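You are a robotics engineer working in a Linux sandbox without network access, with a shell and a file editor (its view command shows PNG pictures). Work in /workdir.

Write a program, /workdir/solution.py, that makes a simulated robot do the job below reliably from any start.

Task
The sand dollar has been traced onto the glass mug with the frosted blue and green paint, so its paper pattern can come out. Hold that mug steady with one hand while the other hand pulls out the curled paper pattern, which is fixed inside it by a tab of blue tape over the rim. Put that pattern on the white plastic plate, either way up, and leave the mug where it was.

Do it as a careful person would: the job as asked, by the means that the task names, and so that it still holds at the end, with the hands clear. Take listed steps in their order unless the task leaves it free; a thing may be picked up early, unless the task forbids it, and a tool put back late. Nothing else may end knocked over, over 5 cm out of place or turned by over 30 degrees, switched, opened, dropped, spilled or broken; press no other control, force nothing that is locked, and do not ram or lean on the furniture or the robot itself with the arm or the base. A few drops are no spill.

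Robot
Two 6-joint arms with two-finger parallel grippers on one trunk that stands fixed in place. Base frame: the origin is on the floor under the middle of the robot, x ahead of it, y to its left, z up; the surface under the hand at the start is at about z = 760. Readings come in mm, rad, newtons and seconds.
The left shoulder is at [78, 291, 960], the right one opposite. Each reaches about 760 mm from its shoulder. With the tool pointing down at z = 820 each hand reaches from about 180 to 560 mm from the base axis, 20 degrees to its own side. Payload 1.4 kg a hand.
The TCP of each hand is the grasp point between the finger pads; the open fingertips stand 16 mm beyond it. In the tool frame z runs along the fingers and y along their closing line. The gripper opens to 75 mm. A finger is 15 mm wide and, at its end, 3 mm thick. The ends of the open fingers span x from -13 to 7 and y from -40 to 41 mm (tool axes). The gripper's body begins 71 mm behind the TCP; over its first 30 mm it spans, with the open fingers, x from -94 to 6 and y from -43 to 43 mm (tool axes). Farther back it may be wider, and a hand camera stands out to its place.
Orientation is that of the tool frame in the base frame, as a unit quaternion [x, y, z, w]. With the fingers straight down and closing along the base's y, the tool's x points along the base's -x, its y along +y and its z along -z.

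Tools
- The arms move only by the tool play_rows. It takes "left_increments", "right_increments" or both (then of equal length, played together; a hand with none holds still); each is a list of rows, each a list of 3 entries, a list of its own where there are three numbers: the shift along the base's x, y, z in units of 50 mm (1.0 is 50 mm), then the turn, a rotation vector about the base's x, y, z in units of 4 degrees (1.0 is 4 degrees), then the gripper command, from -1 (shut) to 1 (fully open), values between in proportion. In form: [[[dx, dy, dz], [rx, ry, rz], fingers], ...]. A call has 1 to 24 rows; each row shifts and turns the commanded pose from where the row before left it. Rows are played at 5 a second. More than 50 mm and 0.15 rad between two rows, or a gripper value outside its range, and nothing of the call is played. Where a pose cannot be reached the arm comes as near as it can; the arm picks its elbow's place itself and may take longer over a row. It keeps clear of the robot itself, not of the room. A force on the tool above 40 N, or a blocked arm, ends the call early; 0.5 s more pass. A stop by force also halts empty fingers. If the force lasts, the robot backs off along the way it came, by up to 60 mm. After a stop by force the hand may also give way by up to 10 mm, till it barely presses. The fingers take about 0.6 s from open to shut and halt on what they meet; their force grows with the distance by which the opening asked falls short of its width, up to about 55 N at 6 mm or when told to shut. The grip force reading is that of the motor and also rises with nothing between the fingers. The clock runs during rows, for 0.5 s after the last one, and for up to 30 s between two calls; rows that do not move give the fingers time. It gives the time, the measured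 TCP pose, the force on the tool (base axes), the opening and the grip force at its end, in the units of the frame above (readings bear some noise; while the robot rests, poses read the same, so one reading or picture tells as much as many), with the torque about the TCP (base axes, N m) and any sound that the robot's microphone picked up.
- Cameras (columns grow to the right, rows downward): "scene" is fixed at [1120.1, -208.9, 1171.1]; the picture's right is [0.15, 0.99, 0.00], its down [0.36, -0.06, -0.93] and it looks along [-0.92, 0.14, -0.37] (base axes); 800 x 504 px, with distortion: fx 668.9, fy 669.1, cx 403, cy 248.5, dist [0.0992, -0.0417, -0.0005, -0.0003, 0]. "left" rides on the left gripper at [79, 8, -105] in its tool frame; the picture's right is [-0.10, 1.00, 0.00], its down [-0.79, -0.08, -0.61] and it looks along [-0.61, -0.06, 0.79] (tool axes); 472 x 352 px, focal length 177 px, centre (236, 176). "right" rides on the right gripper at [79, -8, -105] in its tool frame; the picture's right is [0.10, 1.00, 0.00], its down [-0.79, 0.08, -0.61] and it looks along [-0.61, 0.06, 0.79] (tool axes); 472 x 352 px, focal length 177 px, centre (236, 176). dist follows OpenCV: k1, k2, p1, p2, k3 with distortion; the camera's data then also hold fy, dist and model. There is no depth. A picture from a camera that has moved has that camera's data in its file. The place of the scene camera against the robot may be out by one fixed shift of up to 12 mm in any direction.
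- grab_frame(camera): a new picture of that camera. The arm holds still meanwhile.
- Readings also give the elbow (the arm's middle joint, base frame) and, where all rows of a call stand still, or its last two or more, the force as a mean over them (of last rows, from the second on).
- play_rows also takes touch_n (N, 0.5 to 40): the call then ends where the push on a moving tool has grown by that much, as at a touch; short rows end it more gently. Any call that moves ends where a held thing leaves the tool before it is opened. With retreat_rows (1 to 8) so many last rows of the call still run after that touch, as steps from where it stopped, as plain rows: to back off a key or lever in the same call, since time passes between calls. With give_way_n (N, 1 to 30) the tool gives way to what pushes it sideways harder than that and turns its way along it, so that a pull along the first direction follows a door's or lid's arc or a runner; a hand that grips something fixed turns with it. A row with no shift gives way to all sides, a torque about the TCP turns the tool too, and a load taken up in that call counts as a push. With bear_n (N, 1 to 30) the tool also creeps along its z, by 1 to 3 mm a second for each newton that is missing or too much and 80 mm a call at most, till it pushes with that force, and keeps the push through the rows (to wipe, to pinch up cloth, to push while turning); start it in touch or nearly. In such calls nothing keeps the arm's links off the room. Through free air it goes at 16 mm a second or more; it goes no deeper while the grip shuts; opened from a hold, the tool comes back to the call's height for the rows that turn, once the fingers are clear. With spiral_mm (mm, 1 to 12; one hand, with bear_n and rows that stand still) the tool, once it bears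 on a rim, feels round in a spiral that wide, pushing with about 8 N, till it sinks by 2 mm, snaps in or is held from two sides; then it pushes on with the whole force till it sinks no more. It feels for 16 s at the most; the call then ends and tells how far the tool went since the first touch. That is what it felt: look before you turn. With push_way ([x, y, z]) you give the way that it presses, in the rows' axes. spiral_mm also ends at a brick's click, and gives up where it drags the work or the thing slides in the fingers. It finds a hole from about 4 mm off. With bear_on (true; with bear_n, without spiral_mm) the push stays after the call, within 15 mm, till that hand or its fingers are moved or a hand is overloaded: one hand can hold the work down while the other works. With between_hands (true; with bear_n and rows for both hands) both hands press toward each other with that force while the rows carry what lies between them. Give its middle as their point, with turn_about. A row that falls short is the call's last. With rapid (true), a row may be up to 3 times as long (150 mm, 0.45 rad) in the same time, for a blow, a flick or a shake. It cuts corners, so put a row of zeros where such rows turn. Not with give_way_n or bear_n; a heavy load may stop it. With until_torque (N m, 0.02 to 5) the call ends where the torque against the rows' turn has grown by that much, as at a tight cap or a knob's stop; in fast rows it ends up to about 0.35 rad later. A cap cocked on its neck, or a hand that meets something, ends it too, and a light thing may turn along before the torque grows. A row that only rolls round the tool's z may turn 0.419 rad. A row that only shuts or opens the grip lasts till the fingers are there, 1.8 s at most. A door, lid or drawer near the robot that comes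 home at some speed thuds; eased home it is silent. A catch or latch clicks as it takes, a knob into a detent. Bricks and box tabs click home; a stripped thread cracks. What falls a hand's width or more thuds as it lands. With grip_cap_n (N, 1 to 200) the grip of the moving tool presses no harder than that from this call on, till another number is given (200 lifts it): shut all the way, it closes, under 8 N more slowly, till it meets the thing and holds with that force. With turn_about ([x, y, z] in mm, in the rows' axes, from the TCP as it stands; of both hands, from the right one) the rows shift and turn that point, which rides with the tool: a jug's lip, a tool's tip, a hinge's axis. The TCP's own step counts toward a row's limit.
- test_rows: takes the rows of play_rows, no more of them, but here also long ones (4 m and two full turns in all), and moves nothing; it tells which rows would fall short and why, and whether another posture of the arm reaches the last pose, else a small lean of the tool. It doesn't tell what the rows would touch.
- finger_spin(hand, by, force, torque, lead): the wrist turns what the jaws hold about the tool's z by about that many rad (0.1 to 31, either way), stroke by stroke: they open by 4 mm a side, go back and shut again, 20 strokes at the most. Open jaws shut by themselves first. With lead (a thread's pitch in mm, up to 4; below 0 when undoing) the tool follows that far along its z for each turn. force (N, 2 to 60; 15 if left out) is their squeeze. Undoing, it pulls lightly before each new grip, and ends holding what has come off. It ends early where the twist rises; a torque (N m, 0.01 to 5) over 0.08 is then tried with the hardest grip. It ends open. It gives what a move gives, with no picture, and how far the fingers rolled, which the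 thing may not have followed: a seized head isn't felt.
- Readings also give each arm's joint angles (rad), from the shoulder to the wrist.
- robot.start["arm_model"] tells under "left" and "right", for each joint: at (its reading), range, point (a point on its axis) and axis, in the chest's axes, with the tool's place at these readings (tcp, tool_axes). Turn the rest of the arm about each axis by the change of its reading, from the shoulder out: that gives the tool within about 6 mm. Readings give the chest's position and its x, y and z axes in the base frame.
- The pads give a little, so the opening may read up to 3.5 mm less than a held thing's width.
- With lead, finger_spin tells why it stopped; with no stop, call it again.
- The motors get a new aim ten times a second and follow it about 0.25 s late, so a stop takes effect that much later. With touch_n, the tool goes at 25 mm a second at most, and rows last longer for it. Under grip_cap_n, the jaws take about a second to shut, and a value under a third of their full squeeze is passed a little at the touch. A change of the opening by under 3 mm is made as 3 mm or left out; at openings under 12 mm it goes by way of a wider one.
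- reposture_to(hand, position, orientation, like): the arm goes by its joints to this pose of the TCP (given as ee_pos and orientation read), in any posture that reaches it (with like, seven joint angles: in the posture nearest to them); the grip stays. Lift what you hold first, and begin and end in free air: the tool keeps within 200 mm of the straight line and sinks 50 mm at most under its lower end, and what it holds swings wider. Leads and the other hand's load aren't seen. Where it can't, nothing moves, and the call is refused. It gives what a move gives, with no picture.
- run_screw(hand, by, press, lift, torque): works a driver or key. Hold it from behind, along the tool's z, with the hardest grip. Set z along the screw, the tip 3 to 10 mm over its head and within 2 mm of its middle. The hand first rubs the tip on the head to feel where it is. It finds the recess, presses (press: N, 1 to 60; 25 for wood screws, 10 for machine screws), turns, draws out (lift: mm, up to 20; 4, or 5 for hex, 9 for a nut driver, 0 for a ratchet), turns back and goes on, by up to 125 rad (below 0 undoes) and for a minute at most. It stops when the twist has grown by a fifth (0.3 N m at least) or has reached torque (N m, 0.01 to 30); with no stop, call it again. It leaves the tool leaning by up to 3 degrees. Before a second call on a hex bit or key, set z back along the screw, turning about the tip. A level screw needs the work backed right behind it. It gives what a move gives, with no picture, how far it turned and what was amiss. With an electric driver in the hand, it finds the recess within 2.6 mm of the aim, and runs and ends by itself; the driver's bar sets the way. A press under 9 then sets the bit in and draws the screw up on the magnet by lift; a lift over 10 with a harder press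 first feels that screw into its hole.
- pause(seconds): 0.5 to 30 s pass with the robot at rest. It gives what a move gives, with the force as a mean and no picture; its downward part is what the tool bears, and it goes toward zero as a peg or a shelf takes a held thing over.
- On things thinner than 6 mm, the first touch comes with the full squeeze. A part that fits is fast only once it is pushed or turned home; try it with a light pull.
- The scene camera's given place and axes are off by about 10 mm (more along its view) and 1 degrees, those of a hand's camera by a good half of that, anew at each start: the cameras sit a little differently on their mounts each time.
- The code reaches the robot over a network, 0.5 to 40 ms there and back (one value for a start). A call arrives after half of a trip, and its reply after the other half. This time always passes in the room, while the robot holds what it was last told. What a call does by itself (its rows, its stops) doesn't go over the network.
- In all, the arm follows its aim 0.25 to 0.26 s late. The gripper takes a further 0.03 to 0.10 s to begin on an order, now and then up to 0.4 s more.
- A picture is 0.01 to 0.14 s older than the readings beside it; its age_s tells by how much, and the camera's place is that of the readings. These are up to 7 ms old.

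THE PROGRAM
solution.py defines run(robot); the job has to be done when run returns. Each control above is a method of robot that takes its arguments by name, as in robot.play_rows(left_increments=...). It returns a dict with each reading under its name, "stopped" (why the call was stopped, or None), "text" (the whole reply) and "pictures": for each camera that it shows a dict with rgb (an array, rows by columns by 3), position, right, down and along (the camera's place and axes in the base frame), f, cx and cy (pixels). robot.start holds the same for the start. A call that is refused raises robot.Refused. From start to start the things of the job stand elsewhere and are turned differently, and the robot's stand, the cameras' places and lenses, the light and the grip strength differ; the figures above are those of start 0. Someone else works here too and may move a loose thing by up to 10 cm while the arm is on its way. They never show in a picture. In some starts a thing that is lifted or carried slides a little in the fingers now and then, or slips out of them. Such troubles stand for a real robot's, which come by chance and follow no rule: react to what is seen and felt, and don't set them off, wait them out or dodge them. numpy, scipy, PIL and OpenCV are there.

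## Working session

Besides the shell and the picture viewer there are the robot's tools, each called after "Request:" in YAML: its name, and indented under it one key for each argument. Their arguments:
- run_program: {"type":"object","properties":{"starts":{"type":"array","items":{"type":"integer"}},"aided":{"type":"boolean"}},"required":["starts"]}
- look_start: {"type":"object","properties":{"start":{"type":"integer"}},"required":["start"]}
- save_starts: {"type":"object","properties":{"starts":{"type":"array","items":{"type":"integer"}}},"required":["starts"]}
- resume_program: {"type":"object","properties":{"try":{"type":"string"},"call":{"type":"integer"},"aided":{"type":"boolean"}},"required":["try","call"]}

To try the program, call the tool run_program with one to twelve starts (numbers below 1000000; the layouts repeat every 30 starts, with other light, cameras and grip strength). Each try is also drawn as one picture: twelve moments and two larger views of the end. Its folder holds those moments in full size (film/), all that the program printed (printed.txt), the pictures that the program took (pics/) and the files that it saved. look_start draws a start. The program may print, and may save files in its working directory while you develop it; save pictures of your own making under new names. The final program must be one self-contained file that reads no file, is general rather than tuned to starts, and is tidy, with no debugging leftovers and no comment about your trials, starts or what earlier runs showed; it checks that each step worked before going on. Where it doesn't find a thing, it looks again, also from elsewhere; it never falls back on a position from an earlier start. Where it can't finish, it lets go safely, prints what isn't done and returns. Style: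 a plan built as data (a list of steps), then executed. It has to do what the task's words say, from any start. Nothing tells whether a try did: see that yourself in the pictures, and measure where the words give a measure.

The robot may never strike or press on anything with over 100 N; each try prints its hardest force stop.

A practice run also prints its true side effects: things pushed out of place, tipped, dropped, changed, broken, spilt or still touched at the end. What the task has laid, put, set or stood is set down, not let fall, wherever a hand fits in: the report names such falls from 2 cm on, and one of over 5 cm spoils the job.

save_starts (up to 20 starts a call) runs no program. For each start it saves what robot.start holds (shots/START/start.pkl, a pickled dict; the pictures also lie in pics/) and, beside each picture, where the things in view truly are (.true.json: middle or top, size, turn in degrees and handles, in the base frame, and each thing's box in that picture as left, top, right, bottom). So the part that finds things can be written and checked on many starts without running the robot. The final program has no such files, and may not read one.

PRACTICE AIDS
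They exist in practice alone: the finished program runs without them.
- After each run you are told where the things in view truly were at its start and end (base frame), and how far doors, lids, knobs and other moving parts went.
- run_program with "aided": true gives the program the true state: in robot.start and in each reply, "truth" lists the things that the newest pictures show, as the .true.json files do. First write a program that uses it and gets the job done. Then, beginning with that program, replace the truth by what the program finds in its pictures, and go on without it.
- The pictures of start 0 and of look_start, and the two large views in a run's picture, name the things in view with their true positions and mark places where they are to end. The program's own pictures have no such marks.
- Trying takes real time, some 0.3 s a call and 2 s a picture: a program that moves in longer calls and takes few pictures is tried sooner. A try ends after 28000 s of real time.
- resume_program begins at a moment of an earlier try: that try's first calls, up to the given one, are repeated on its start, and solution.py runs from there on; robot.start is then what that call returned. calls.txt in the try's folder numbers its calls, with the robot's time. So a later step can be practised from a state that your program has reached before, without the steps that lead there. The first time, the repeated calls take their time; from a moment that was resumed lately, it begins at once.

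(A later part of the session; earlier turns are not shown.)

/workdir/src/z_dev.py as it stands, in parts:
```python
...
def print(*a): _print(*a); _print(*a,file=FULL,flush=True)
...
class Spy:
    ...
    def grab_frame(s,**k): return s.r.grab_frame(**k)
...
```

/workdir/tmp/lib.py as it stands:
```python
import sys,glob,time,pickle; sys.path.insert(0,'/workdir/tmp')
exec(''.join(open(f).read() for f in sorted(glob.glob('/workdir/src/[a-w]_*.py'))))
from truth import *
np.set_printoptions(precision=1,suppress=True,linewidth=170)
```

Request:
run_program:
  starts: [3012,3017,3020,3002,3003,3010,3025,3027,3001,3004,3005,3006]

```text
start 3012: the program ran to its end; ended at 176 s after 96 calls; force stops 0; side effects: none; picture: runs/022_start3012/film.png
truly, at the start (base frame, mm): painted glass mug middle [533.0, -181.0, 807.0], turned -154.0 degrees; taped pattern middle [484.0, -160.0, 822.0], turned -154.0 degrees; plastic plate middle [461.0, -407.0, 769.0], turned 98.0 degrees
truly, at the end (base frame, mm): painted glass mug middle [522.0, -179.0, 807.0], turned -148.0 degrees; taped pattern middle [448.0, -410.0, 769.0], turned 65.0 degrees; plastic plate middle [461.0, -407.0, 769.0], turned 98.0 degrees
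roles right 7.0 (357, -12) (203, 54) fetched
Done.

start 3017: the program ran to its end; ended at 163 s after 91 calls; force stops 0; side effects: none; picture: runs/022_start3017/film.png
truly, at the start (base frame, mm): painted glass mug middle [519.0, 291.0, 807.0], turned -75.0 degrees; taped pattern middle [489.0, 246.0, 822.0], turned -75.0 degrees; plastic plate middle [441.0, -18.0, 769.0], turned -160.0 degrees
truly, at the end (base frame, mm): painted glass mug middle [518.0, 286.0, 807.0], turned -76.0 degrees; taped pattern middle [431.0, -25.0, 769.0], turned 167.0 degrees; plastic plate middle [441.0, -18.0, 769.0], turned -160.0 degrees; stirring stick middle [620.0, -450.0, 761.0], turned -84.0 degrees
truly, parts that move: grey bottle flip lid turns from 0 (shut) to 150 (open) degrees: -0 at the start, -0 to -0 on the way, -0 at the end
roles right 5.7 (8, 48) (178, -10) fetched
Done.

start 3020: the program ran to its end; ended at 160 s after 91 calls; force stops 0; side effects: none; picture: runs/022_start3020/film.png
truly, at the start (base frame, mm): painted glass mug middle [552.0, 403.0, 807.0], turned -110.0 degrees; taped pattern middle [502.0, 383.0, 822.0], turned -110.0 degrees; plastic plate middle [506.0, -13.0, 769.0], turned 59.0 degrees
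truly, at the end (base frame, mm): painted glass mug middle [550.0, 395.0, 807.0], turned -109.0 degrees; taped pattern middle [501.0, -7.0, 769.0], turned 175.0 degrees; plastic plate middle [506.0, -13.0, 769.0], turned 59.0 degrees
roles right 7.3 (8, 54) (208, -10) fetched
Done.

start 3002: the program ran to its end; ended at 108 s after 64 calls; force stops 0; side effects: none; picture: runs/022_start3002/film.png
truly, at the start (base frame, mm): painted glass mug middle [556.0, -75.0, 807.0], turned 36.0 degrees; taped pattern middle [608.0, -86.0, 822.0], turned 36.0 degrees; plastic plate middle [518.0, -360.0, 769.0], turned 22.0 degrees; blank glass mug middle [713.0, 631.0, 807.0], turned 70.0 degrees
truly, at the end (base frame, mm): painted glass mug middle [557.0, -74.0, 807.0], turned 38.0 degrees; taped pattern middle [509.0, -357.0, 774.0], turned -42.0 degrees; plastic plate middle [518.0, -360.0, 769.0], turned 22.0 degrees
truly, parts that move: grey bottle flip lid turns from 0 (shut) to 150 (open) degrees: -0 at the start, -0 to -0 on the way, -0 at the end; flow medium bottle flip lid turns from 0 (shut) to 150 (open) degrees: -0 at the start, -0 to -0 on the way, -0 at the end
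roles right 9.3 (352, 42) (154, 62) 
Done.

start 3003: the program ran to its end; ended at 295 s after 156 calls; force stops 0; side effects: taped pattern was let fall 4 cm into its place; picture: runs/022_start3003/film.png
truly, at the start (base frame, mm): painted glass mug middle [414.0, 130.0, 807.0], turned -35.0 degrees; taped pattern middle [420.0, 77.0, 822.0], turned -35.0 degrees; plastic plate middle [460.0, -245.0, 769.0], turned -54.0 degrees; mixing cup middle [670.0, -385.0, 780.0], turned -90.0 degrees
truly, at the end (base frame, mm): painted glass mug middle [417.0, 141.0, 807.0], turned -46.0 degrees; taped pattern middle [507.0, -198.0, 772.0], turned -68.0 degrees; plastic plate middle [495.0, -241.0, 769.0], turned -51.0 degrees; stirring stick middle [620.0, -500.0, 761.0], turned -84.0 degrees
truly, parts that move: grey bottle flip lid turns from 0 (shut) to 150 (open) degrees: -0 at the start, -0 to -0 on the way, -0 at the end
roles left 12.4 (352, 54) (126, 62) 
Couldn't lay the pattern on the plate: the left hand didn't get to its place.
Couldn't lay the pattern on the plate: the left hand didn't get to its place.
Couldn't lay the pattern on the plate: the left hand didn't get to its place.
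Couldn't lay the pattern on the plate: the left hand didn't get to its place.
Couldn't lay the pattern on the plate: the left hand didn't get to its place.
Couldn't lay the pattern on the plate: the left hand didn't get to its place.
Not done: the pattern is to lie on the plate.

start 3010: the program ran to its end; ended at 100 s after 54 calls; force stops 0; side effects: none; picture: runs/022_start3010/film.png
truly, at the start (base frame, mm): painted glass mug middle [452.0, 266.0, 807.0], turned 48.0 degrees; taped pattern middle [506.0, 265.0, 822.0], turned 48.0 degrees; plastic plate middle [476.0, -61.0, 769.0], turned -162.0 degrees; masking tape roll middle [741.0, 309.0, 772.0], turned -65.0 degrees
truly, at the end (base frame, mm): painted glass mug middle [455.0, 271.0, 807.0], turned 55.0 degrees; taped pattern middle [462.0, -58.0, 774.0], turned -56.0 degrees; plastic plate middle [476.0, -61.0, 769.0], turned -162.0 degrees; stirring stick middle [620.0, -500.0, 761.0], turned -84.0 degrees
roles left 12.1 (354, 18) (184, 62) 
Done.

start 3025: the program ran to its end; ended at 100 s after 57 calls; force stops 0; side effects: none; picture: runs/022_start3025/film.png
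truly, at the start (base frame, mm): painted glass mug middle [520.0, 215.0, 807.0], turned -75.0 degrees; taped pattern middle [490.0, 170.0, 822.0], turned -75.0 degrees; plastic plate middle [428.0, -200.0, 769.0], turned -59.0 degrees
truly, at the end (base frame, mm): painted glass mug middle [529.0, 218.0, 807.0], turned -81.0 degrees; taped pattern middle [423.0, -182.0, 774.0], turned -90.0 degrees; plastic plate middle [429.0, -201.0, 769.0], turned -60.0 degrees; stirring stick middle [620.0, -500.0, 761.0], turned -84.0 degrees
truly, parts that move: grey bottle flip lid turns from 0 (shut) to 150 (open) degrees: -0 at the start, -0 to -0 on the way, -0 at the end
roles left 14.0 (352, 54) (126, 62) 
Done.

start 3027: the program ran to its end; ended at 97 s after 55 calls; force stops 0; side effects: none; picture: runs/022_start3027/film.png
truly, at the start (base frame, mm): painted glass mug middle [506.0, 240.0, 807.0], turned -128.0 degrees; taped pattern middle [452.0, 237.0, 822.0], turned -128.0 degrees; plastic plate middle [455.0, -120.0, 769.0], turned -16.0 degrees
truly, at the end (base frame, mm): painted glass mug middle [511.0, 244.0, 807.0], turned -135.0 degrees; taped pattern middle [442.0, -114.0, 774.0], turned -123.0 degrees; plastic plate middle [455.0, -120.0, 769.0], turned -16.0 degrees; stirring stick middle [620.0, -500.0, 761.0], turned -84.0 degrees
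truly, parts that move: grey bottle flip lid turns from 0 (shut) to 150 (open) degrees: -0 at the start, -0 to -0 on the way, -0 at the end
roles left 8.4 (4, 0) (171, 62) 
Done.

start 3001: the program ran to its end; ended at 92 s after 54 calls; force stops 0; side effects: none; picture: runs/022_start3001/film.png
truly, at the start (base frame, mm): painted glass mug middle [472.0, 133.0, 807.0], turned -12.0 degrees; taped pattern middle [499.0, 87.0, 822.0], turned -12.0 degrees; plastic plate middle [432.0, -132.0, 769.0], turned -140.0 degrees; masking tape roll middle [741.0, 309.0, 772.0], turned -65.0 degrees; primer bottle middle [808.0, 271.0, 803.0], turned -6.0 degrees
truly, at the end (base frame, mm): painted glass mug middle [473.0, 132.0, 807.0], turned -12.0 degrees; taped pattern middle [422.0, -136.0, 774.0], turned 13.0 degrees; plastic plate middle [432.0, -132.0, 769.0], turned -140.0 degrees; stirring stick middle [620.0, -500.0, 761.0], turned -84.0 degrees
truly, parts that move: grey bottle flip lid turns from 0 (shut) to 150 (open) degrees: -0 at the start, -0 to -0 on the way, -0 at the end
roles right 7.5 (352, 54) (146, 22) 
Done.

start 3004: the program ran to its end; ended at 92 s after 53 calls; force stops 0; side effects: none; picture: runs/022_start3004/film.png
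truly, at the start (base frame, mm): painted glass mug middle [431.0, 29.0, 807.0], turned 35.0 degrees; taped pattern middle [483.0, 17.0, 822.0], turned 35.0 degrees; plastic plate middle [408.0, -276.0, 769.0], turned 106.0 degrees; mixing cup middle [620.0, -385.0, 780.0], turned -90.0 degrees; stirring stick middle [570.0, -500.0, 761.0], turned -84.0 degrees; blank glass mug middle [613.0, 681.0, 807.0], turned 70.0 degrees; masking tape roll middle [691.0, 309.0, 772.0], turned -65.0 degrees
truly, at the end (base frame, mm): painted glass mug middle [430.0, 30.0, 807.0], turned 34.0 degrees; taped pattern middle [393.0, -277.0, 774.0], turned 5.0 degrees; plastic plate middle [408.0, -276.0, 769.0], turned 106.0 degrees; stirring stick middle [570.0, -500.0, 761.0], turned -84.0 degrees; mixing cup middle [620.0, -385.0, 780.0], turned -90.0 degrees
truly, parts that move: grey bottle flip lid turns from 0 (shut) to 150 (open) degrees: -0 at the start, -0 to -0 on the way, -0 at the end; white bottle flip lid turns from 0 (shut) to 150 (open) degrees: -0 at the start, -0 to -0 on the way, -0 at the end
roles right 6.8 (352, 48) (192, -10) 
Done.

start 3005: the program ran to its end; ended at 92 s after 56 calls; force stops 0; side effects: none; picture: runs/022_start3005/film.png
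truly, at the start (base frame, mm): painted glass mug middle [370.0, 223.0, 807.0], turned -147.0 degrees; taped pattern middle [319.0, 237.0, 822.0], turned -147.0 degrees; plastic plate middle [411.0, -113.0, 769.0], turned 101.0 degrees; masking tape roll middle [691.0, 259.0, 772.0], turned -65.0 degrees
truly, at the end (base frame, mm): painted glass mug middle [371.0, 224.0, 807.0], turned -146.0 degrees; taped pattern middle [400.0, -111.0, 774.0], turned -128.0 degrees; plastic plate middle [414.0, -117.0, 769.0], turned 101.0 degrees; stirring stick middle [570.0, -550.0, 761.0], turned -84.0 degrees; mixing cup middle [620.0, -435.0, 780.0], turned -90.0 degrees
roles left 6.4 (4, 0) (179, 38) 
Done.

start 3006: the program ran to its end; ended at 86 s after 52 calls; force stops 0; side effects: none; picture: runs/022_start3006/film.png
truly, at the start (base frame, mm): painted glass mug middle [342.0, 41.0, 807.0], turned 32.0 degrees; taped pattern middle [393.0, 26.0, 822.0], turned 32.0 degrees; plastic plate middle [346.0, -288.0, 769.0], turned -104.0 degrees; mixing cup middle [620.0, -335.0, 780.0], turned -90.0 degrees; stirring stick middle [570.0, -450.0, 761.0], turned -84.0 degrees
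truly, at the end (base frame, mm): painted glass mug middle [340.0, 42.0, 807.0], turned 30.0 degrees; taped pattern middle [337.0, -293.0, 774.0], turned 27.0 degrees; plastic plate middle [346.0, -288.0, 769.0], turned -104.0 degrees; stirring stick middle [570.0, -450.0, 761.0], turned -84.0 degrees; mixing cup middle [620.0, -335.0, 780.0], turned -90.0 degrees
roles right 5.9 (352, 42) (177, -10) 
Done.
```

```bash
cd /workdir; sed -n '/let go of the mug/,$p' runs/022_start3003/full.txt | cut -c1-210 | head -90
```

```text
t53 let go of the mug
           t57 move right [487.4  89.2 931.3] miss [-2.4 -0.9 -6.6] [-0.4 -0.   0.8] q [ 54  90  98  67  95 -85] [5.5, 4.0, -2.2]
t57 lay the pattern on the plate
           t62 joints right 2 at [ 298.3 -464.9 1046.1] miss [-2.4 -0.2  1.2]
           t67 joints left 2 at [ 422.4 -223.1  873.6] miss [-0.8  3.6 -5.5]
           t69 move left [ 402.  -247.7  861.6] miss [-0.4 -0.1  0. ] [-0.4 -0.8  0.8] q [-110   92  139  -12    9  157] [-2.0, 6.1, 2.7]
       fit_plate [-3.1  1.1  6.3] [-2.3  7.2] sup 0.57 h 139
           t70 move left [ 401.3 -245.3  831.2] miss [ 4.  -3.7 16.7] [-2.4 -2.3  0.7] q [-109   95  150  -39    4  153] [-0.3, -0.6, 3.9]
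           t71 move left [ 401.3 -245.3  831.2] miss [ 5.4 -6.1 16.1] [-2.5 -2.1  0.6] q [-109   96  148  -38    3  153] [-3.4, 4.4, 4.7]
Couldn't lay the pattern on the plate: the left hand didn't get to its place.
t71 raise the hands
           t73 move left [ 406.7 -251.4  883. ] miss [ -1.9   6.6 -19.7] [2.4 1.7 0.2] q [-108   90  148  -26    3  153] [1.5, -4.3, -2.5]
t73 find the plate
           t75 joints right 2 at [ 400.5 -257.3 1013.4] miss [ 0.4 -0.   0.8]
    t75 plate right [ 462.1 -251.   777. ]
           t84 joints left 2 at [ 296.8  466.8 1038.6] miss [-3.9  2.1 -6.3]
           t86 joints right 2 at [ 421.6 -255.6  946. ] miss [0.  0.7 1.4]
    t86 plate right [ 481.2 -223.5  777. ]
t86 find the mug
           t89 joints right 2 at [364.2  28.7 993.7] miss [-0.5 -1.9 -1.9]
    t89 mug right (array([433.1, 127.9]), 243, False)
           t92 joints right 2 at [396.   88.4 951.6] miss [-0.6 -0.   1.4]
    t92 mug right (array([431.2, 130.6]), 243, False)
t92 lay the pattern on the plate
           t98 joints right 2 at [ 300.9 -462.8 1045.3] miss [0.2 1.9 0.4]
           t107 joints left 2 at [ 434.4 -221.7  875.1] miss [-4.5  1.4 -4. ]
           t108 move left [ 419.4 -238.5  860.3] miss [  2.6   4.5 -10.8] [0.6 0.4 0.6] q [-115  108  110    6   47  112] [2.6, -6.7, -0.6]
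           t109 move left [ 419.4 -238.5  860.3] miss [-3.2 -0.4 -5.1] [ 0.4  0.4 -0.5] q [-116  107  110    7   46  113] [1.8, -3.1, -1.7]
           t110 move left [ 419.4 -238.5  860.3] miss [0.4 1.3 0.1] [ 0.   0.2 -0. ] q [-115  106  110    7   46  113] [0.7, -2.6, -2.3]
       fit_plate [ 0.9 -4.1  2.8] [-2.6  7.6] sup 0.53 h 133
           t112 move left [ 421.6 -246.8  828.1] miss [ 2.6 -3.7 19.3] [-1.7 -1.3  0.6] q [-116  114  104    1   48  113] [-5.0, 12.6, 4.2]
           t113 move left [ 421.6 -246.8  828.1] miss [ 5.5 -2.9 17. ] [-2.2 -1.7  0.7] q [-115  115  104   -2   48  113] [-3.3, 4.8, 6.7]
Couldn't lay the pattern on the plate: the left hand didn't get to its place.
t113 raise the hands
           t114 move left [ 427.1 -249.7  883. ] miss [ -3.4   3.3 -18.1] [ 1.9  1.8 -0.7] q [-115  110  103   10   46  113] [5.7, -11.4, -3.4]
t114 find the plate
           t123 joints left 2 at [ 297.1  465.9 1039.4] miss [-3.6  1.2 -5.5]
           t125 joints right 2 at [ 424.7 -237.1 1011.7] miss [ 2.5 -1.5 -0.9]
    t125 plate right [ 485.5 -233.2  777. ]
           t127 joints right 2 at [ 445.4 -239.2  945.4] miss [0.2 0.6 0.8]
    t127 plate right [ 486.3 -233.1  777. ]
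t127 find the mug
           t131 joints right 2 at [365.   50.6 993.7] miss [-1.3 -2.5 -1.9]
    t131 mug right (array([432.7, 128.2]), 243, False)
           t133 joints right 2 at [396.7  89.4 950. ] miss [ 0.5  0.7 -0.2]
    t133 mug right (array([431.5, 130.5]), 243, False)
t133 lay the pattern on the plate
           t139 joints right 2 at [ 301.8 -464.1 1044.5] miss [ 1.1  0.6 -0.4]
           t148 joints left 2 at [ 442.8 -236.9  882.6] miss [-1.2 -4.1  3.5]
           t149 move left [ 423.9 -252.6  861.3] miss [ -0.1   4.3 -10.4] [0.6 0.4 0.3] q [-115  115   97   13   47  113] [6.5, -13.4, -3.0]
           t150 move left [ 423.9 -252.6  861.3] miss [-1.5  3.4 -9.4] [ 0.9  0.5 -0. ] q [-116  114   97   13   47  113] [-3.0, 8.6, -1.9]
           t151 move left [ 423.9 -252.6  861.3] miss [-1.2 -0.4 -0.6] [ 0.5  0.2 -0.3] q [-116  114   94   15   47  113] [-0.2, 0.5, -1.5]
       fit_plate [-4.1  2.   0.9] [-2.7  7.4] sup 0.54 h 133
           t152 move left [ 421.4 -254.9  827.4] miss [ 3.7 -3.3 19.3] [-1.8 -1.3  0.6] q [-116  118   95    5   49  113] [-1.1, 3.5, 4.3]
           t154 move left [ 421.4 -254.9  827.4] miss [ 3.7 -4.1 17.8] [-2.2 -2.   0.7] q [-116  119   96    2   50  113] [1.7, -5.2, 4.2]
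Couldn't lay the pattern on the plate: the left hand didn't get to its place.
t154 raise the hands
           t155 move left [ 425.1 -259.   883. ] miss [ -5.    5.6 -23.4] [ 2.5  2.  -0.7] q [-116  114   96   13   48  113] [-0.1, 0.6, -2.5]
t155 find the plate
           t164 joints left 2 at [ 300.4  466.6 1042.4] miss [-0.3  1.9 -2.5]
           t166 joints right 2 at [ 426.5 -243.2 1012.3] miss [-0.6  0.6 -0.3]
    t166 plate right [ 487.4 -234.2  777. ]
           t168 joints right 2 at [ 448.2 -239.6  944.5] miss [ 1.2  1.1 -0.1]
    t168 plate right [ 486.9 -231.6  777. ]
t168 find the mug
           t172 joints right 2 at [366.   53.1 997.1] miss [-0.6  0.   1.5]
    t172 mug right (array([432.7, 128.1]), 243, False)
           t174 joints right 2 at [397.2  88.7 948.3] miss [ 0.9  0.1 -1.9]
    t174 mug right (array([431.4, 130.5]), 243, False)
t174 lay the pattern on the plate
           t180 joints right 2 at [ 301.7 -465.2 1048. ] miss [ 1.  -0.5  3.1]
           t189 joints left 2 at [ 442.7 -229.2  875.7] miss [-1.9  2.  -3.4]
           t191 move left [ 424.6 -251.5  860.7] miss [ -0.5   0.6 -11.4] [0.5 0.3 0.1] q [-116  115   97   11   47  113] [0.3, 2.5, -0.2]
           t191 move left [ 424.6 -251.5  860.7] miss [-0.4  2.4 -8.6] [ 0.9  0.5 -0.2] q [-115  114   98   12   47  114] [4.4, -7.2, -1.6]
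           t192 move left [ 424.6 -251.5  860.7] miss [0.6 0.4 2.5] [-0.2  0.1 -0.2] q [-115  112   98   11   47  113] [1.3, -2.0, -2.7]
       fit_plate [-3.2 -0.7  1.7] [-2.8  7.8] sup 0.55 h 134
           t194 move left [ 423.2 -256.7  827.8] miss [ 4.3 -2.2 20.2] [-2.  -1.2  0.5] q [-116  118   95    4   48  113] [-2.5, 8.1, 4.2]
Couldn't lay the pattern on the plate: the left hand didn't get to its place.
t194 raise the hands
           t195 move left [ 427.5 -258.9  883. ] miss [-1.6  1.1 -6.7] [ 0.9  0.4 -0.2] q [-116  113   92   14   48  113] [-3.2, 8.5, -1.7]
t195 find the plate
           t204 joints left 2 at [ 301.2  464.7 1043.6] miss [ 0.5  0.  -1.3]
           t206 joints right 2 at [ 427.5 -243.6 1012.8] miss [-0.2 -1.1  0.2]
    t206 plate right [ 487.6 -239.   777. ]
           t208 joints right 2 at [ 448.5 -245.5  943.9] miss [ 1.4 -0.4 -0.7]
    t208 plate right [ 489.5 -238.6  777. ]
t208 find the mug
           t212 joints right 2 at [365.2  54.  995.4] miss [-1.3  0.9 -0.2]
    t212 mug right (array([432.6, 128.1]), 243, False)
           t214 joints right 2 at [395.4  89.1 946.9] miss [-0.8  0.4 -3.3]
```

View /workdir/runs/022_start3003/film.png

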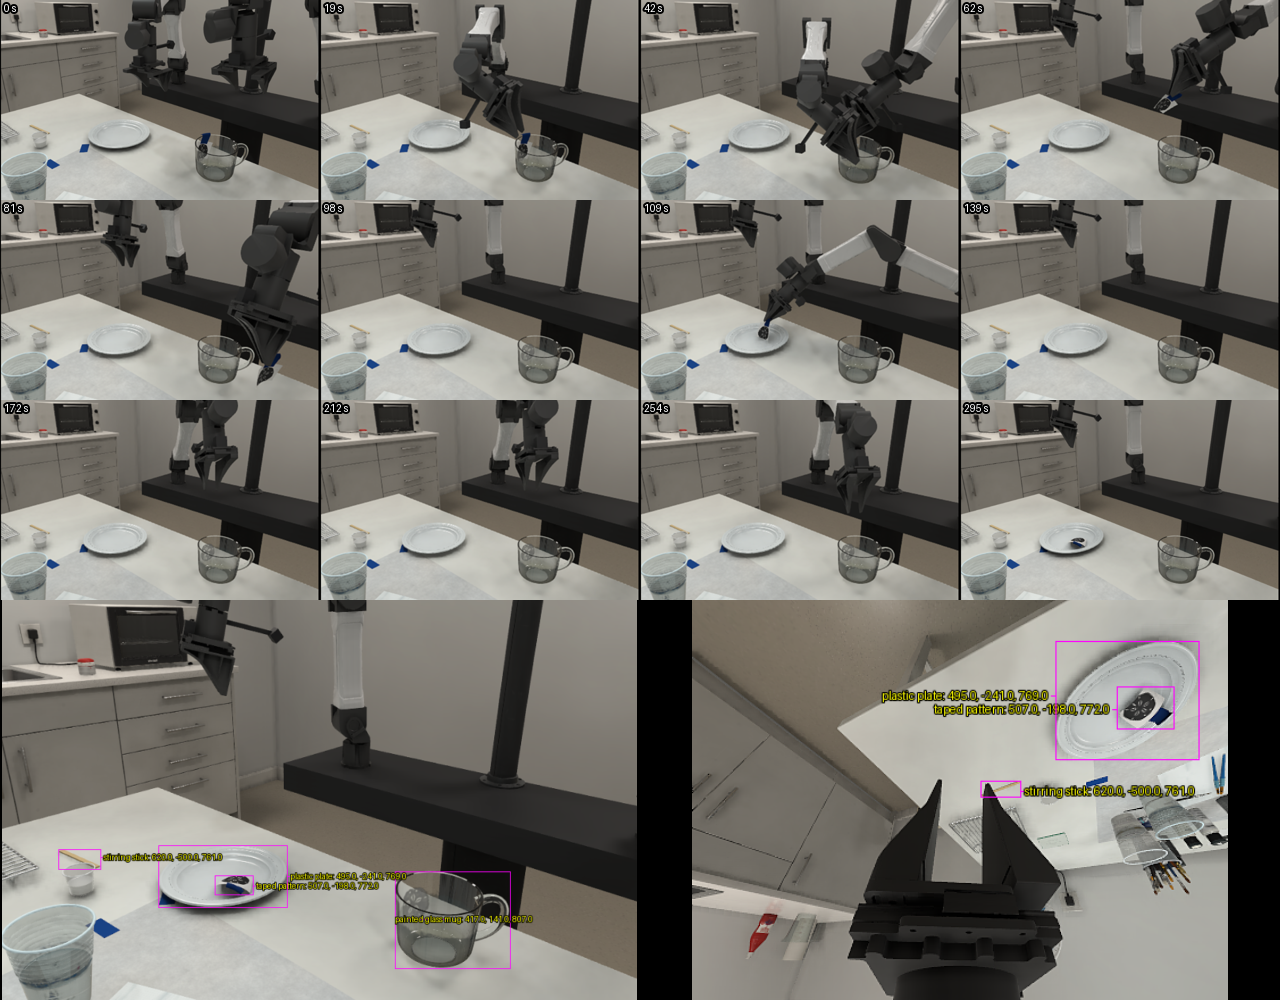

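```bash
cd /workdir; cat tmp/lv.py; sed -n '1,/let go of the mug/p' runs/022_start3003/full.txt | cut -c1-210 | tail -42; ls runs/022_start3003 runs/022_start3003/film runs/022_start3003/pics | head -80
```

```text
from lib import *
def load(run,i):
    h,rgb,f,mid,place,axes,free,pose,t=pickle.load(open(run+'/log.pkl','rb'))[i]
    v=View(dict(rgb=rgb,f=f,cx=mid[0]+.5,cy=mid[1]+.5),place,axes); v.free=free.astype(np.float32); return v
if __name__=='__main__':
  tiles=[]
  for run in sorted(glob.glob('/workdir/runs/019_start*')):
    v=load(run,-1); l=patterns_in(v,*AREA); l=[x for x in l]; 
    import re
    m=re.findall(r'disc=array\(\[ *([-\d.]+) *, *([-\d.]+)',open(run+'/full.txt').read())[-1]; c=np.array(m,float)
    ch=[v.plan_view(v.rgb[...,k],c-75,c+75,LYING_Z,0.4)[1] for k in range(3)]
    im=np.clip(np.dstack(ch)*1.2,0,255).astype(np.uint8)[:374,:374][::-1,:,::-1].copy(); cv2.putText(im,run[-7:],(5,15),0,0.5,(0,0,255)); tiles.append(im)
  cv2.imwrite('z.png',np.vstack([np.hstack(tiles[:4]),np.hstack(tiles[4:])]))
t0 find the plate
    t0 plate left [ 447.7 -246.   777. ]
           t3 joints right 2 at [ 442.4 -246.3  948.7] miss [-0.2  0.7 -0.7]
    t3 plate right [ 459.6 -248.1  777. ]
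t3 find the mug
    t3 mug left None
    t3 mug right (array([447.6, 110.8]), 240, True)
           t8 joints left 2 at [439.9 111.7 962.9] miss [ 1.6 -1.9 -0.8]
    t8 mug left (array([431.9, 106.1]), 243, True)
t8 have the mug within reach of both hands
roles left 12.4 (352, 54) (126, 62) 
t8 hold the mug
           t12 joints left 2 at [ 300.2  464.8 1043. ] miss [-0.5  0.1 -1.9]
           t16 joints right 2 at [496.5  54.4 943.9] miss [ 2.1 -0.3  5.1]
       rim #7 [-6.5 18.7  4.9] [ 2.  -0.2] sup 0.42 h 67 -8
           t19 move right [487.1  91.8 913.5] miss [ 0.2  1.3 -0. ] [ 0.1 -0.5  0.3] q [ 54  92 101  60  97 -84] [1.0, -0.7, 0.8]
       rim #8 [-2.1  8.2 -1.6] [0.8 0.3] sup 0.47 h 33 -14
           t23 move right [481.  117.  888.4] miss [-0.5 -0.7 -0.6] [0.3 0.4 0. ] q [ 58  96 105  46  93 -77] [-3.4, -3.3, 2.4]
           t24 move right [477.  141.5 851.3] miss [1.3 1.3 0.8] [-0.1 -0.4 -0.2] q [ 63 105 103  35  89 -72] [-5.3, -5.3, 2.0]
    t28 shut right 8.0 34.3 [477.2 142.4 850.3]
t28 pull the pattern out
           t31 joints left 2 at [357.9  82.1 950.1] miss [0.7 1.5 2.8]
       rim #10 [-4.4 -2.5 29.7] [-5.3  5. ] sup 0.66 h 86 -5
           t34 move left [357.2  83.2 944.8] miss [-0.1 -0.6  0.5] [-0.1  0.  -0.1] q [-65 -25 254 -22   6  -6] [0.6, -2.5, 2.4]
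       rim #11 [-1.2  5.3  3.5] [-5.4  4.7] sup 0.53 h 60 3
           t38 move left [373.1  76.5 918.4] miss [-1.7  2.5 -5.1] [-0.   0.5 -0.2] q [-63 -10 256 -38   4  -5] [-0.9, 0.4, 0.9]
           t38 move left [373.1  76.5 918.4] miss [-0.6  0.3 -2.1] [ 0.3  0.4 -0.1] q [-64 -10 255 -36   5  -5] [0.7, -0.6, -2.1]
       rim #12 [ 2.9  1.2 -4.5] [-3.9  3. ] sup 0.52 h 30 None
           t42 move left [392.2  66.7 885.7] miss [1.2 0.7 1. ] [-0.2 -0.3  0.3] q [-63   8 250 -47   6  -4] [-3.3, 1.7, -2.1]
    t45 shut left 10.4 21.6 [393.6  67.3 886.9]
    t47 left [392.6  69.5 904.2] [1.2, -0.4, -2.6] 9.2 ['heard: pop']
           t47 move left [392.4  68.2 904.8] miss [ 0.2  1.3 -0.6] [ 0.5 -0.2  0.3] q [-63   2 247 -38   7  -4] [1.2, -0.4, -2.6]
           t48 move left [392.7  73.  931.7] miss [-0.4 -1.4  0.4] [-0.2 -0.2 -0. ] q [-62  -6 242 -26   5  -3] [0.2, -0.2, -4.4]
           t50 move left [391.9  76.1 958.6] miss [0.4 0.6 0.7] [0.1 0.3 0. ] q [-60 -13 235 -11   3  -3] [-0.2, -1.0, -1.6]
           t51 move left [390.   77.5 986.5] miss [-0.8 -0.4  0.4] [ 0.3  0.3 -0.1] q [-61 -18 228   2   4  -3] [1.2, 0.5, -2.3]
           t53 joints left 2 at [ 388.6   78.1 1010.8] miss [ 1.  -0.1  3.9]
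t53 let go of the mug
runs/022_start3003:
calls.pkl
calls.txt
film
film.png
full.txt
log.pkl
pics
printed.txt
solution.py

runs/022_start3003/film:
00_0s.png
01_19s.png
02_42s.png
03_62s.png
04_81s.png
05_98s.png
06_109s.png
07_139s.png
08_172s.png
09_212s.png
10_254s.png
11_295s.png

runs/022_start3003/pics:
000_left.json
000_left.png
000_right.json
000_right.png
000_scene.json
000_scene.png
001_left.json
001_left.png
002_right.json
002_right.png
003_left.json
003_left.png
005_right.json
005_right.png
006_left.json
006_left.png
007_right.json
007_right.png
010_left.json
010_left.png
014_right.json
014_right.png
017_right.json
017_right.png
019_right.json
019_right.png
024_left.json
024_left.png
027_left.json
027_left.png
030_left.json
030_left.png
047_left.json
047_left.png
049_left.json
049_left.png
055_right.json
055_right.png
061_right.json
061_right.png
063_right.json
063_right.png
066_right.json
066_right.png
072_left.json
072_left.png
077_left.json
077_left.png
085_right.json
085_right.png
088_right.json
088_right.png
090_right.json
090_right.png
```

```bash
cd /workdir; python - <<'EOF'
import cv2,numpy as np
d='runs/022_start3003/'
a=[cv2.resize(cv2.imread(d+'pics/%s.png'%n),None,fx=1.5,fy=1.5) for n in ('030_left','047_left','049_left','077_left')]
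top=np.vstack([np.hstack(a[:2]),np.hstack(a[2:])])
f=[cv2.imread(d+'film/%s.png'%n) for n in ('03_62s','06_109s')]
print(f[0].shape)
b=np.hstack([cv2.resize(f[0][120:360,330:650],(708,531)),cv2.resize(f[1][200:440,150:470],(708,531))])
cv2.imwrite('z.png',np.vstack([top,b]))
EOF
```

```text
(400, 640, 3)
```

View /workdir/z.png

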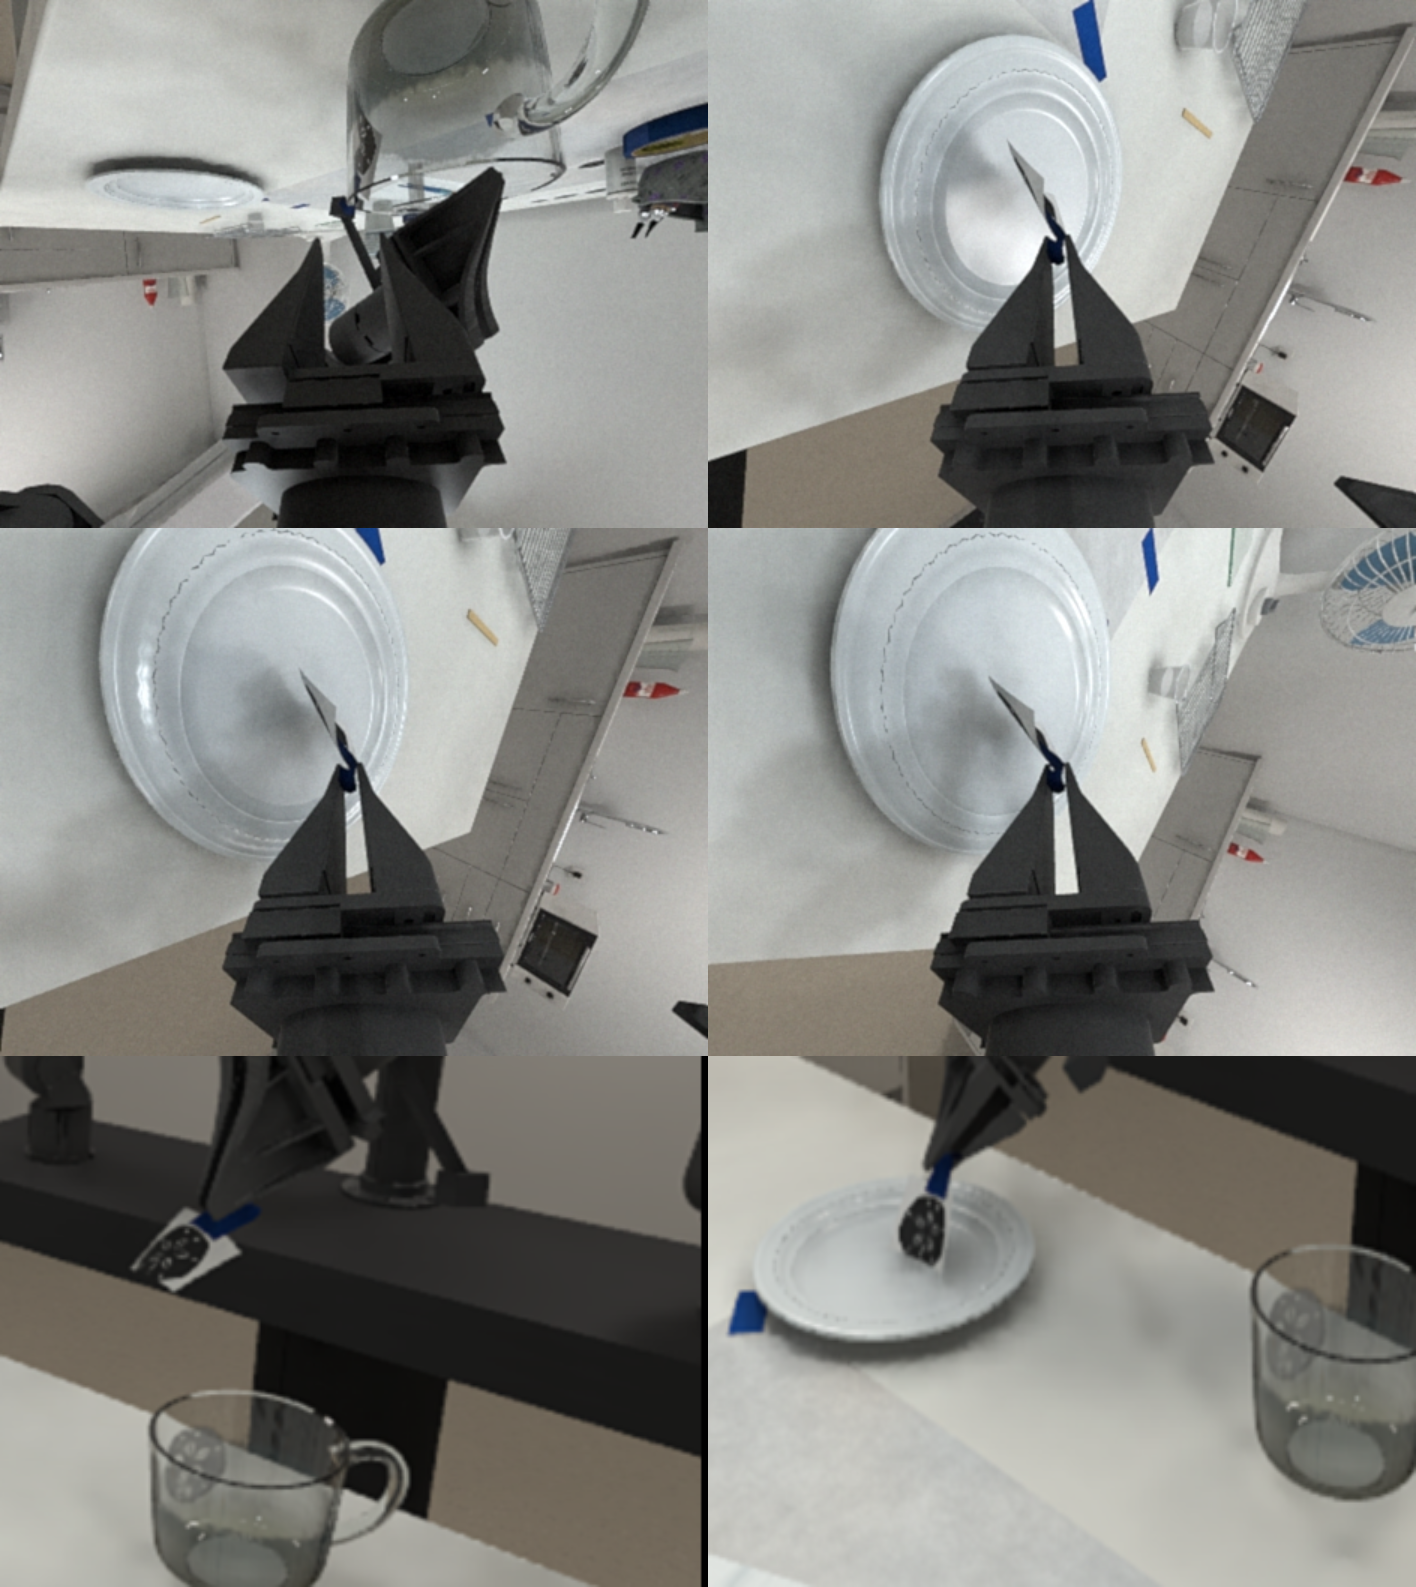

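```bash
cd /workdir; sed -n '28,52p' runs/022_start3003/calls.txt | cut -c1-160; cp solution.py tmp/sol_022.py; cat > solution.py <<'EOF'
def run(robot):
    for c in ('scene','left','right'):
        robot.grab_frame(camera=c)
EOF
```

```text
28 46.6 s play_rows
29 48.2 s play_rows
30 49.7 s play_rows
31 51.3 s play_rows
32 52.6 s play_rows
33 54.8 s play_rows
34 56.9 s play_rows
35 61.7 s play_rows
36 66.9 s play_rows
37 66.9 s grab_frame
38 68.7 s play_rows
39 68.7 s grab_frame
40 70.2 s play_rows
41 71.3 s play_rows
42 72.7 s play_rows
43 74.8 s play_rows
44 74.9 s grab_frame
45 80.7 s play_rows
46 84.5 s play_rows
47 85.8 s play_rows
48 85.8 s grab_frame
49 89.2 s play_rows
50 89.2 s grab_frame
51 91.8 s play_rows
52 91.8 s grab_frame
```

Request:
resume_program:
  try: "022_start3003"
  call: 27

```text
start 3003: the program ran to its end; ended at 45 s after 3 calls; force stops 0; side effects: mug is still touched; pattern is still touched; picture: runs/023_start3003/film.png
truly, at the start (base frame, mm): painted glass mug middle [414.0, 130.0, 807.0], turned -35.0 degrees; taped pattern middle [420.0, 77.0, 822.0], turned -35.0 degrees; plastic plate middle [460.0, -245.0, 769.0], turned -54.0 degrees; mixing cup middle [670.0, -385.0, 780.0], turned -90.0 degrees
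truly, at the end (base frame, mm): painted glass mug middle [418.0, 141.0, 807.0], turned -46.0 degrees; taped pattern middle [413.0, 88.0, 822.0], turned -46.0 degrees; plastic plate middle [460.0, -245.0, 769.0], turned -54.0 degrees; masking tape roll middle [741.0, 309.0, 772.0], turned -65.0 degrees; primer cap middle [808.0, 271.0, 841.0], turned -6.0 degrees; primer bottle middle [808.0, 271.0, 803.0], turned -6.0 degrees; paper towel middle [812.0, -17.0, 761.0], its own corners [[681.0, 11.0, 761.0], [737.0, -128.0, 761.0], [943.0, -45.0, 761.0], [888.0, 93.0, 761.0]], 100% lying open; blue-stained cup middle [813.0, -127.0, 820.0], turned -90.0 degrees
```

Request:
resume_program:
  try: "022_start3003"
  call: 29

```text
start 3003: the program ran to its end; ended at 48 s after 3 calls; force stops 0; side effects: mug is still touched; pattern is still touched; picture: runs/024_start3003/film.png
truly, at the start (base frame, mm): painted glass mug middle [414.0, 130.0, 807.0], turned -35.0 degrees; taped pattern middle [420.0, 77.0, 822.0], turned -35.0 degrees; plastic plate middle [460.0, -245.0, 769.0], turned -54.0 degrees; mixing cup middle [670.0, -385.0, 780.0], turned -90.0 degrees
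truly, at the end (base frame, mm): painted glass mug middle [417.0, 141.0, 807.0], turned -46.0 degrees; taped pattern middle [411.0, 89.0, 865.0], turned -49.0 degrees; plastic plate middle [460.0, -245.0, 769.0], turned -54.0 degrees; masking tape roll middle [741.0, 309.0, 772.0], turned -65.0 degrees; primer cap middle [808.0, 271.0, 841.0], turned -6.0 degrees; primer bottle middle [808.0, 271.0, 803.0], turned -6.0 degrees; paper towel middle [812.0, -17.0, 761.0], its own corners [[681.0, 11.0, 761.0], [737.0, -128.0, 761.0], [943.0, -45.0, 761.0], [888.0, 93.0, 761.0]], 100% lying open; sand dollar pattern middle [875.0, 255.0, 761.0], its own corners [[832.0, 252.0, 761.0], [860.0, 215.0, 761.0], [919.0, 259.0, 761.0], [890.0, 296.0, 761.0]], 100% lying open; blue-stained cup middle [813.0, -127.0, 820.0], turned -90.0 degrees
```

Request:
resume_program:
  try: "022_start3003"
  call: 34

```text
start 3003: the program ran to its end; ended at 57 s after 3 calls; force stops 0; side effects: pattern is still touched; picture: runs/025_start3003/film.png
truly, at the start (base frame, mm): painted glass mug middle [414.0, 130.0, 807.0], turned -35.0 degrees; taped pattern middle [420.0, 77.0, 822.0], turned -35.0 degrees; plastic plate middle [460.0, -245.0, 769.0], turned -54.0 degrees; mixing cup middle [670.0, -385.0, 780.0], turned -90.0 degrees
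truly, at the end (base frame, mm): painted glass mug middle [417.0, 141.0, 807.0], turned -46.0 degrees; taped pattern middle [414.0, 71.0, 953.0], turned -47.0 degrees; plastic plate middle [460.0, -245.0, 769.0], turned -54.0 degrees; upturned paint cap middle [795.0, 121.0, 768.0], turned -70.0 degrees; soft-grip round brush middle [799.0, 2.0, 764.0], turned 22.0 degrees; soft-grip flat brush middle [800.0, 15.0, 765.0], turned 18.0 degrees; masking tape roll middle [741.0, 309.0, 772.0], turned -65.0 degrees; paper towel middle [812.0, -17.0, 761.0], its own corners [[681.0, 11.0, 761.0], [737.0, -128.0, 761.0], [943.0, -45.0, 761.0], [888.0, 93.0, 761.0]], 100% lying open; primer cap middle [808.0, 271.0, 841.0], turned -6.0 degrees; primer bottle middle [808.0, 271.0, 803.0], turned -6.0 degrees; blue-stained cup middle [813.0, -127.0, 820.0], turned -90.0 degrees; grey bottle flip lid middle [923.0, 64.0, 867.0], turned to -0.0 degrees (shut 0.0, open 150.0); bottle cap middle [924.0, 64.0, 854.0], turned -106.0 degrees
truly, parts that move: grey bottle flip lid turns from 0 (shut) to 150 (open) degrees: -0 at the start, -0 to -0 on the way, -0 at the end
```

```bash
cd /workdir; cp tmp/sol_022.py solution.py; ls runs/023_start3003/pics runs/025_start3003/pics; python - <<'EOF'
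import cv2,numpy as np,glob
rows=[]
for r in ('023','024','025'):
    d='runs/%s_start3003/pics/'%r
    s=cv2.imread(sorted(glob.glob(d+'*scene.png'))[-1]); l=cv2.imread(sorted(glob.glob(d+'*left.png'))[-1]); rr=cv2.imread(sorted(glob.glob(d+'*right.png'))[-1])
    rows.append(np.hstack([cv2.resize(s[130:400,430:700],(440,440),interpolation=cv2.INTER_CUBIC),cv2.resize(l[30:250,130:350],(440,440),interpolation=cv2.INTER_CUBIC),cv2.resize(rr,(590,440))]))
cv2.imwrite('z.png',np.vstack(rows))
EOF
```

```text
runs/023_start3003/pics:
035_scene.json
035_scene.png
036_left.json
036_left.png
037_right.json
037_right.png

runs/025_start3003/pics:
046_scene.json
046_scene.png
047_left.json
047_left.png
048_right.json
048_right.png
```

View /workdir/z.png

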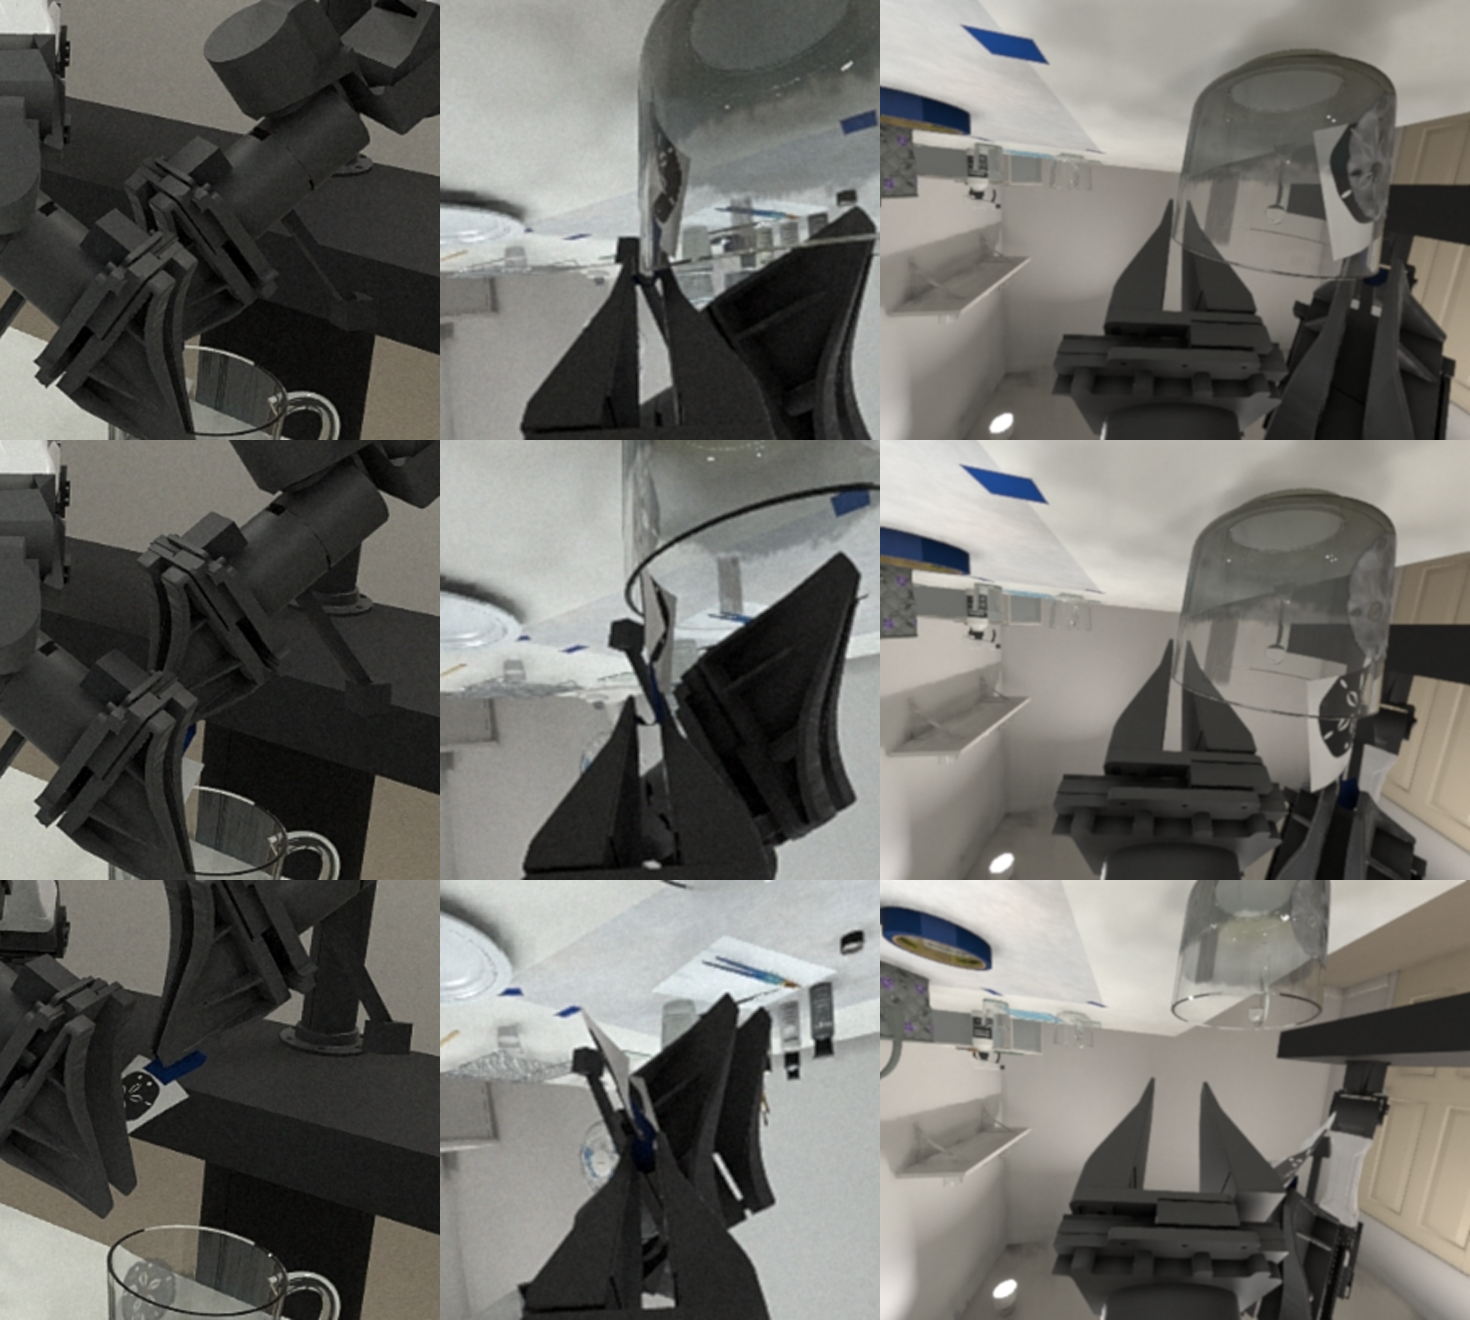

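```bash
cd /workdir; cat > solution.py <<'EOF'
def run(robot):
    for c in ('scene','left','right'):
        robot.grab_frame(camera=c)
EOF
```

```text
(no output)
```

Request:
resume_program:
  try: "022_start3003"
  call: 30

```text
start 3003: the program ran to its end; ended at 50 s after 3 calls; force stops 0; side effects: mug is still touched; pattern is still touched; picture: runs/026_start3003/film.png
truly, at the start (base frame, mm): painted glass mug middle [414.0, 130.0, 807.0], turned -35.0 degrees; taped pattern middle [420.0, 77.0, 822.0], turned -35.0 degrees; plastic plate middle [460.0, -245.0, 769.0], turned -54.0 degrees; mixing cup middle [670.0, -385.0, 780.0], turned -90.0 degrees
truly, at the end (base frame, mm): painted glass mug middle [417.0, 141.0, 807.0], turned -46.0 degrees; taped pattern middle [410.0, 94.0, 892.0], turned -49.0 degrees; plastic plate middle [460.0, -245.0, 769.0], turned -54.0 degrees; masking tape roll middle [741.0, 309.0, 772.0], turned -65.0 degrees; upturned paint cap middle [795.0, 121.0, 768.0], turned -70.0 degrees; primer cap middle [808.0, 271.0, 841.0], turned -6.0 degrees; primer bottle middle [808.0, 271.0, 803.0], turned -6.0 degrees; paper towel middle [812.0, -17.0, 761.0], its own corners [[681.0, 11.0, 761.0], [737.0, -128.0, 761.0], [943.0, -45.0, 761.0], [888.0, 93.0, 761.0]], 100% lying open; sand dollar pattern middle [875.0, 255.0, 761.0], its own corners [[832.0, 252.0, 761.0], [860.0, 215.0, 761.0], [919.0, 259.0, 761.0], [890.0, 296.0, 761.0]], 100% lying open; blue-stained cup middle [813.0, -127.0, 820.0], turned -90.0 degrees
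```

Request:
resume_program:
  try: "022_start3003"
  call: 31

```text
start 3003: the program ran to its end; ended at 51 s after 3 calls; force stops 0; side effects: mug is still touched; pattern is still touched; picture: runs/027_start3003/film.png
truly, at the start (base frame, mm): painted glass mug middle [414.0, 130.0, 807.0], turned -35.0 degrees; taped pattern middle [420.0, 77.0, 822.0], turned -35.0 degrees; plastic plate middle [460.0, -245.0, 769.0], turned -54.0 degrees; mixing cup middle [670.0, -385.0, 780.0], turned -90.0 degrees
truly, at the end (base frame, mm): painted glass mug middle [417.0, 141.0, 807.0], turned -46.0 degrees; taped pattern middle [408.0, 96.0, 920.0], turned -49.0 degrees; plastic plate middle [460.0, -245.0, 769.0], turned -54.0 degrees; masking tape roll middle [741.0, 309.0, 772.0], turned -65.0 degrees; upturned paint cap middle [795.0, 121.0, 768.0], turned -70.0 degrees; primer cap middle [808.0, 271.0, 841.0], turned -6.0 degrees; primer bottle middle [808.0, 271.0, 803.0], turned -6.0 degrees; paper towel middle [812.0, -17.0, 761.0], its own corners [[681.0, 11.0, 761.0], [737.0, -128.0, 761.0], [943.0, -45.0, 761.0], [888.0, 93.0, 761.0]], 100% lying open; sand dollar pattern middle [875.0, 255.0, 761.0], its own corners [[832.0, 252.0, 761.0], [860.0, 215.0, 761.0], [919.0, 259.0, 761.0], [890.0, 296.0, 761.0]], 100% lying open; blue-stained cup middle [813.0, -127.0, 820.0], turned -90.0 degrees; grey paint bottle middle [924.0, 64.0, 810.0], turned -106.0 degrees
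```

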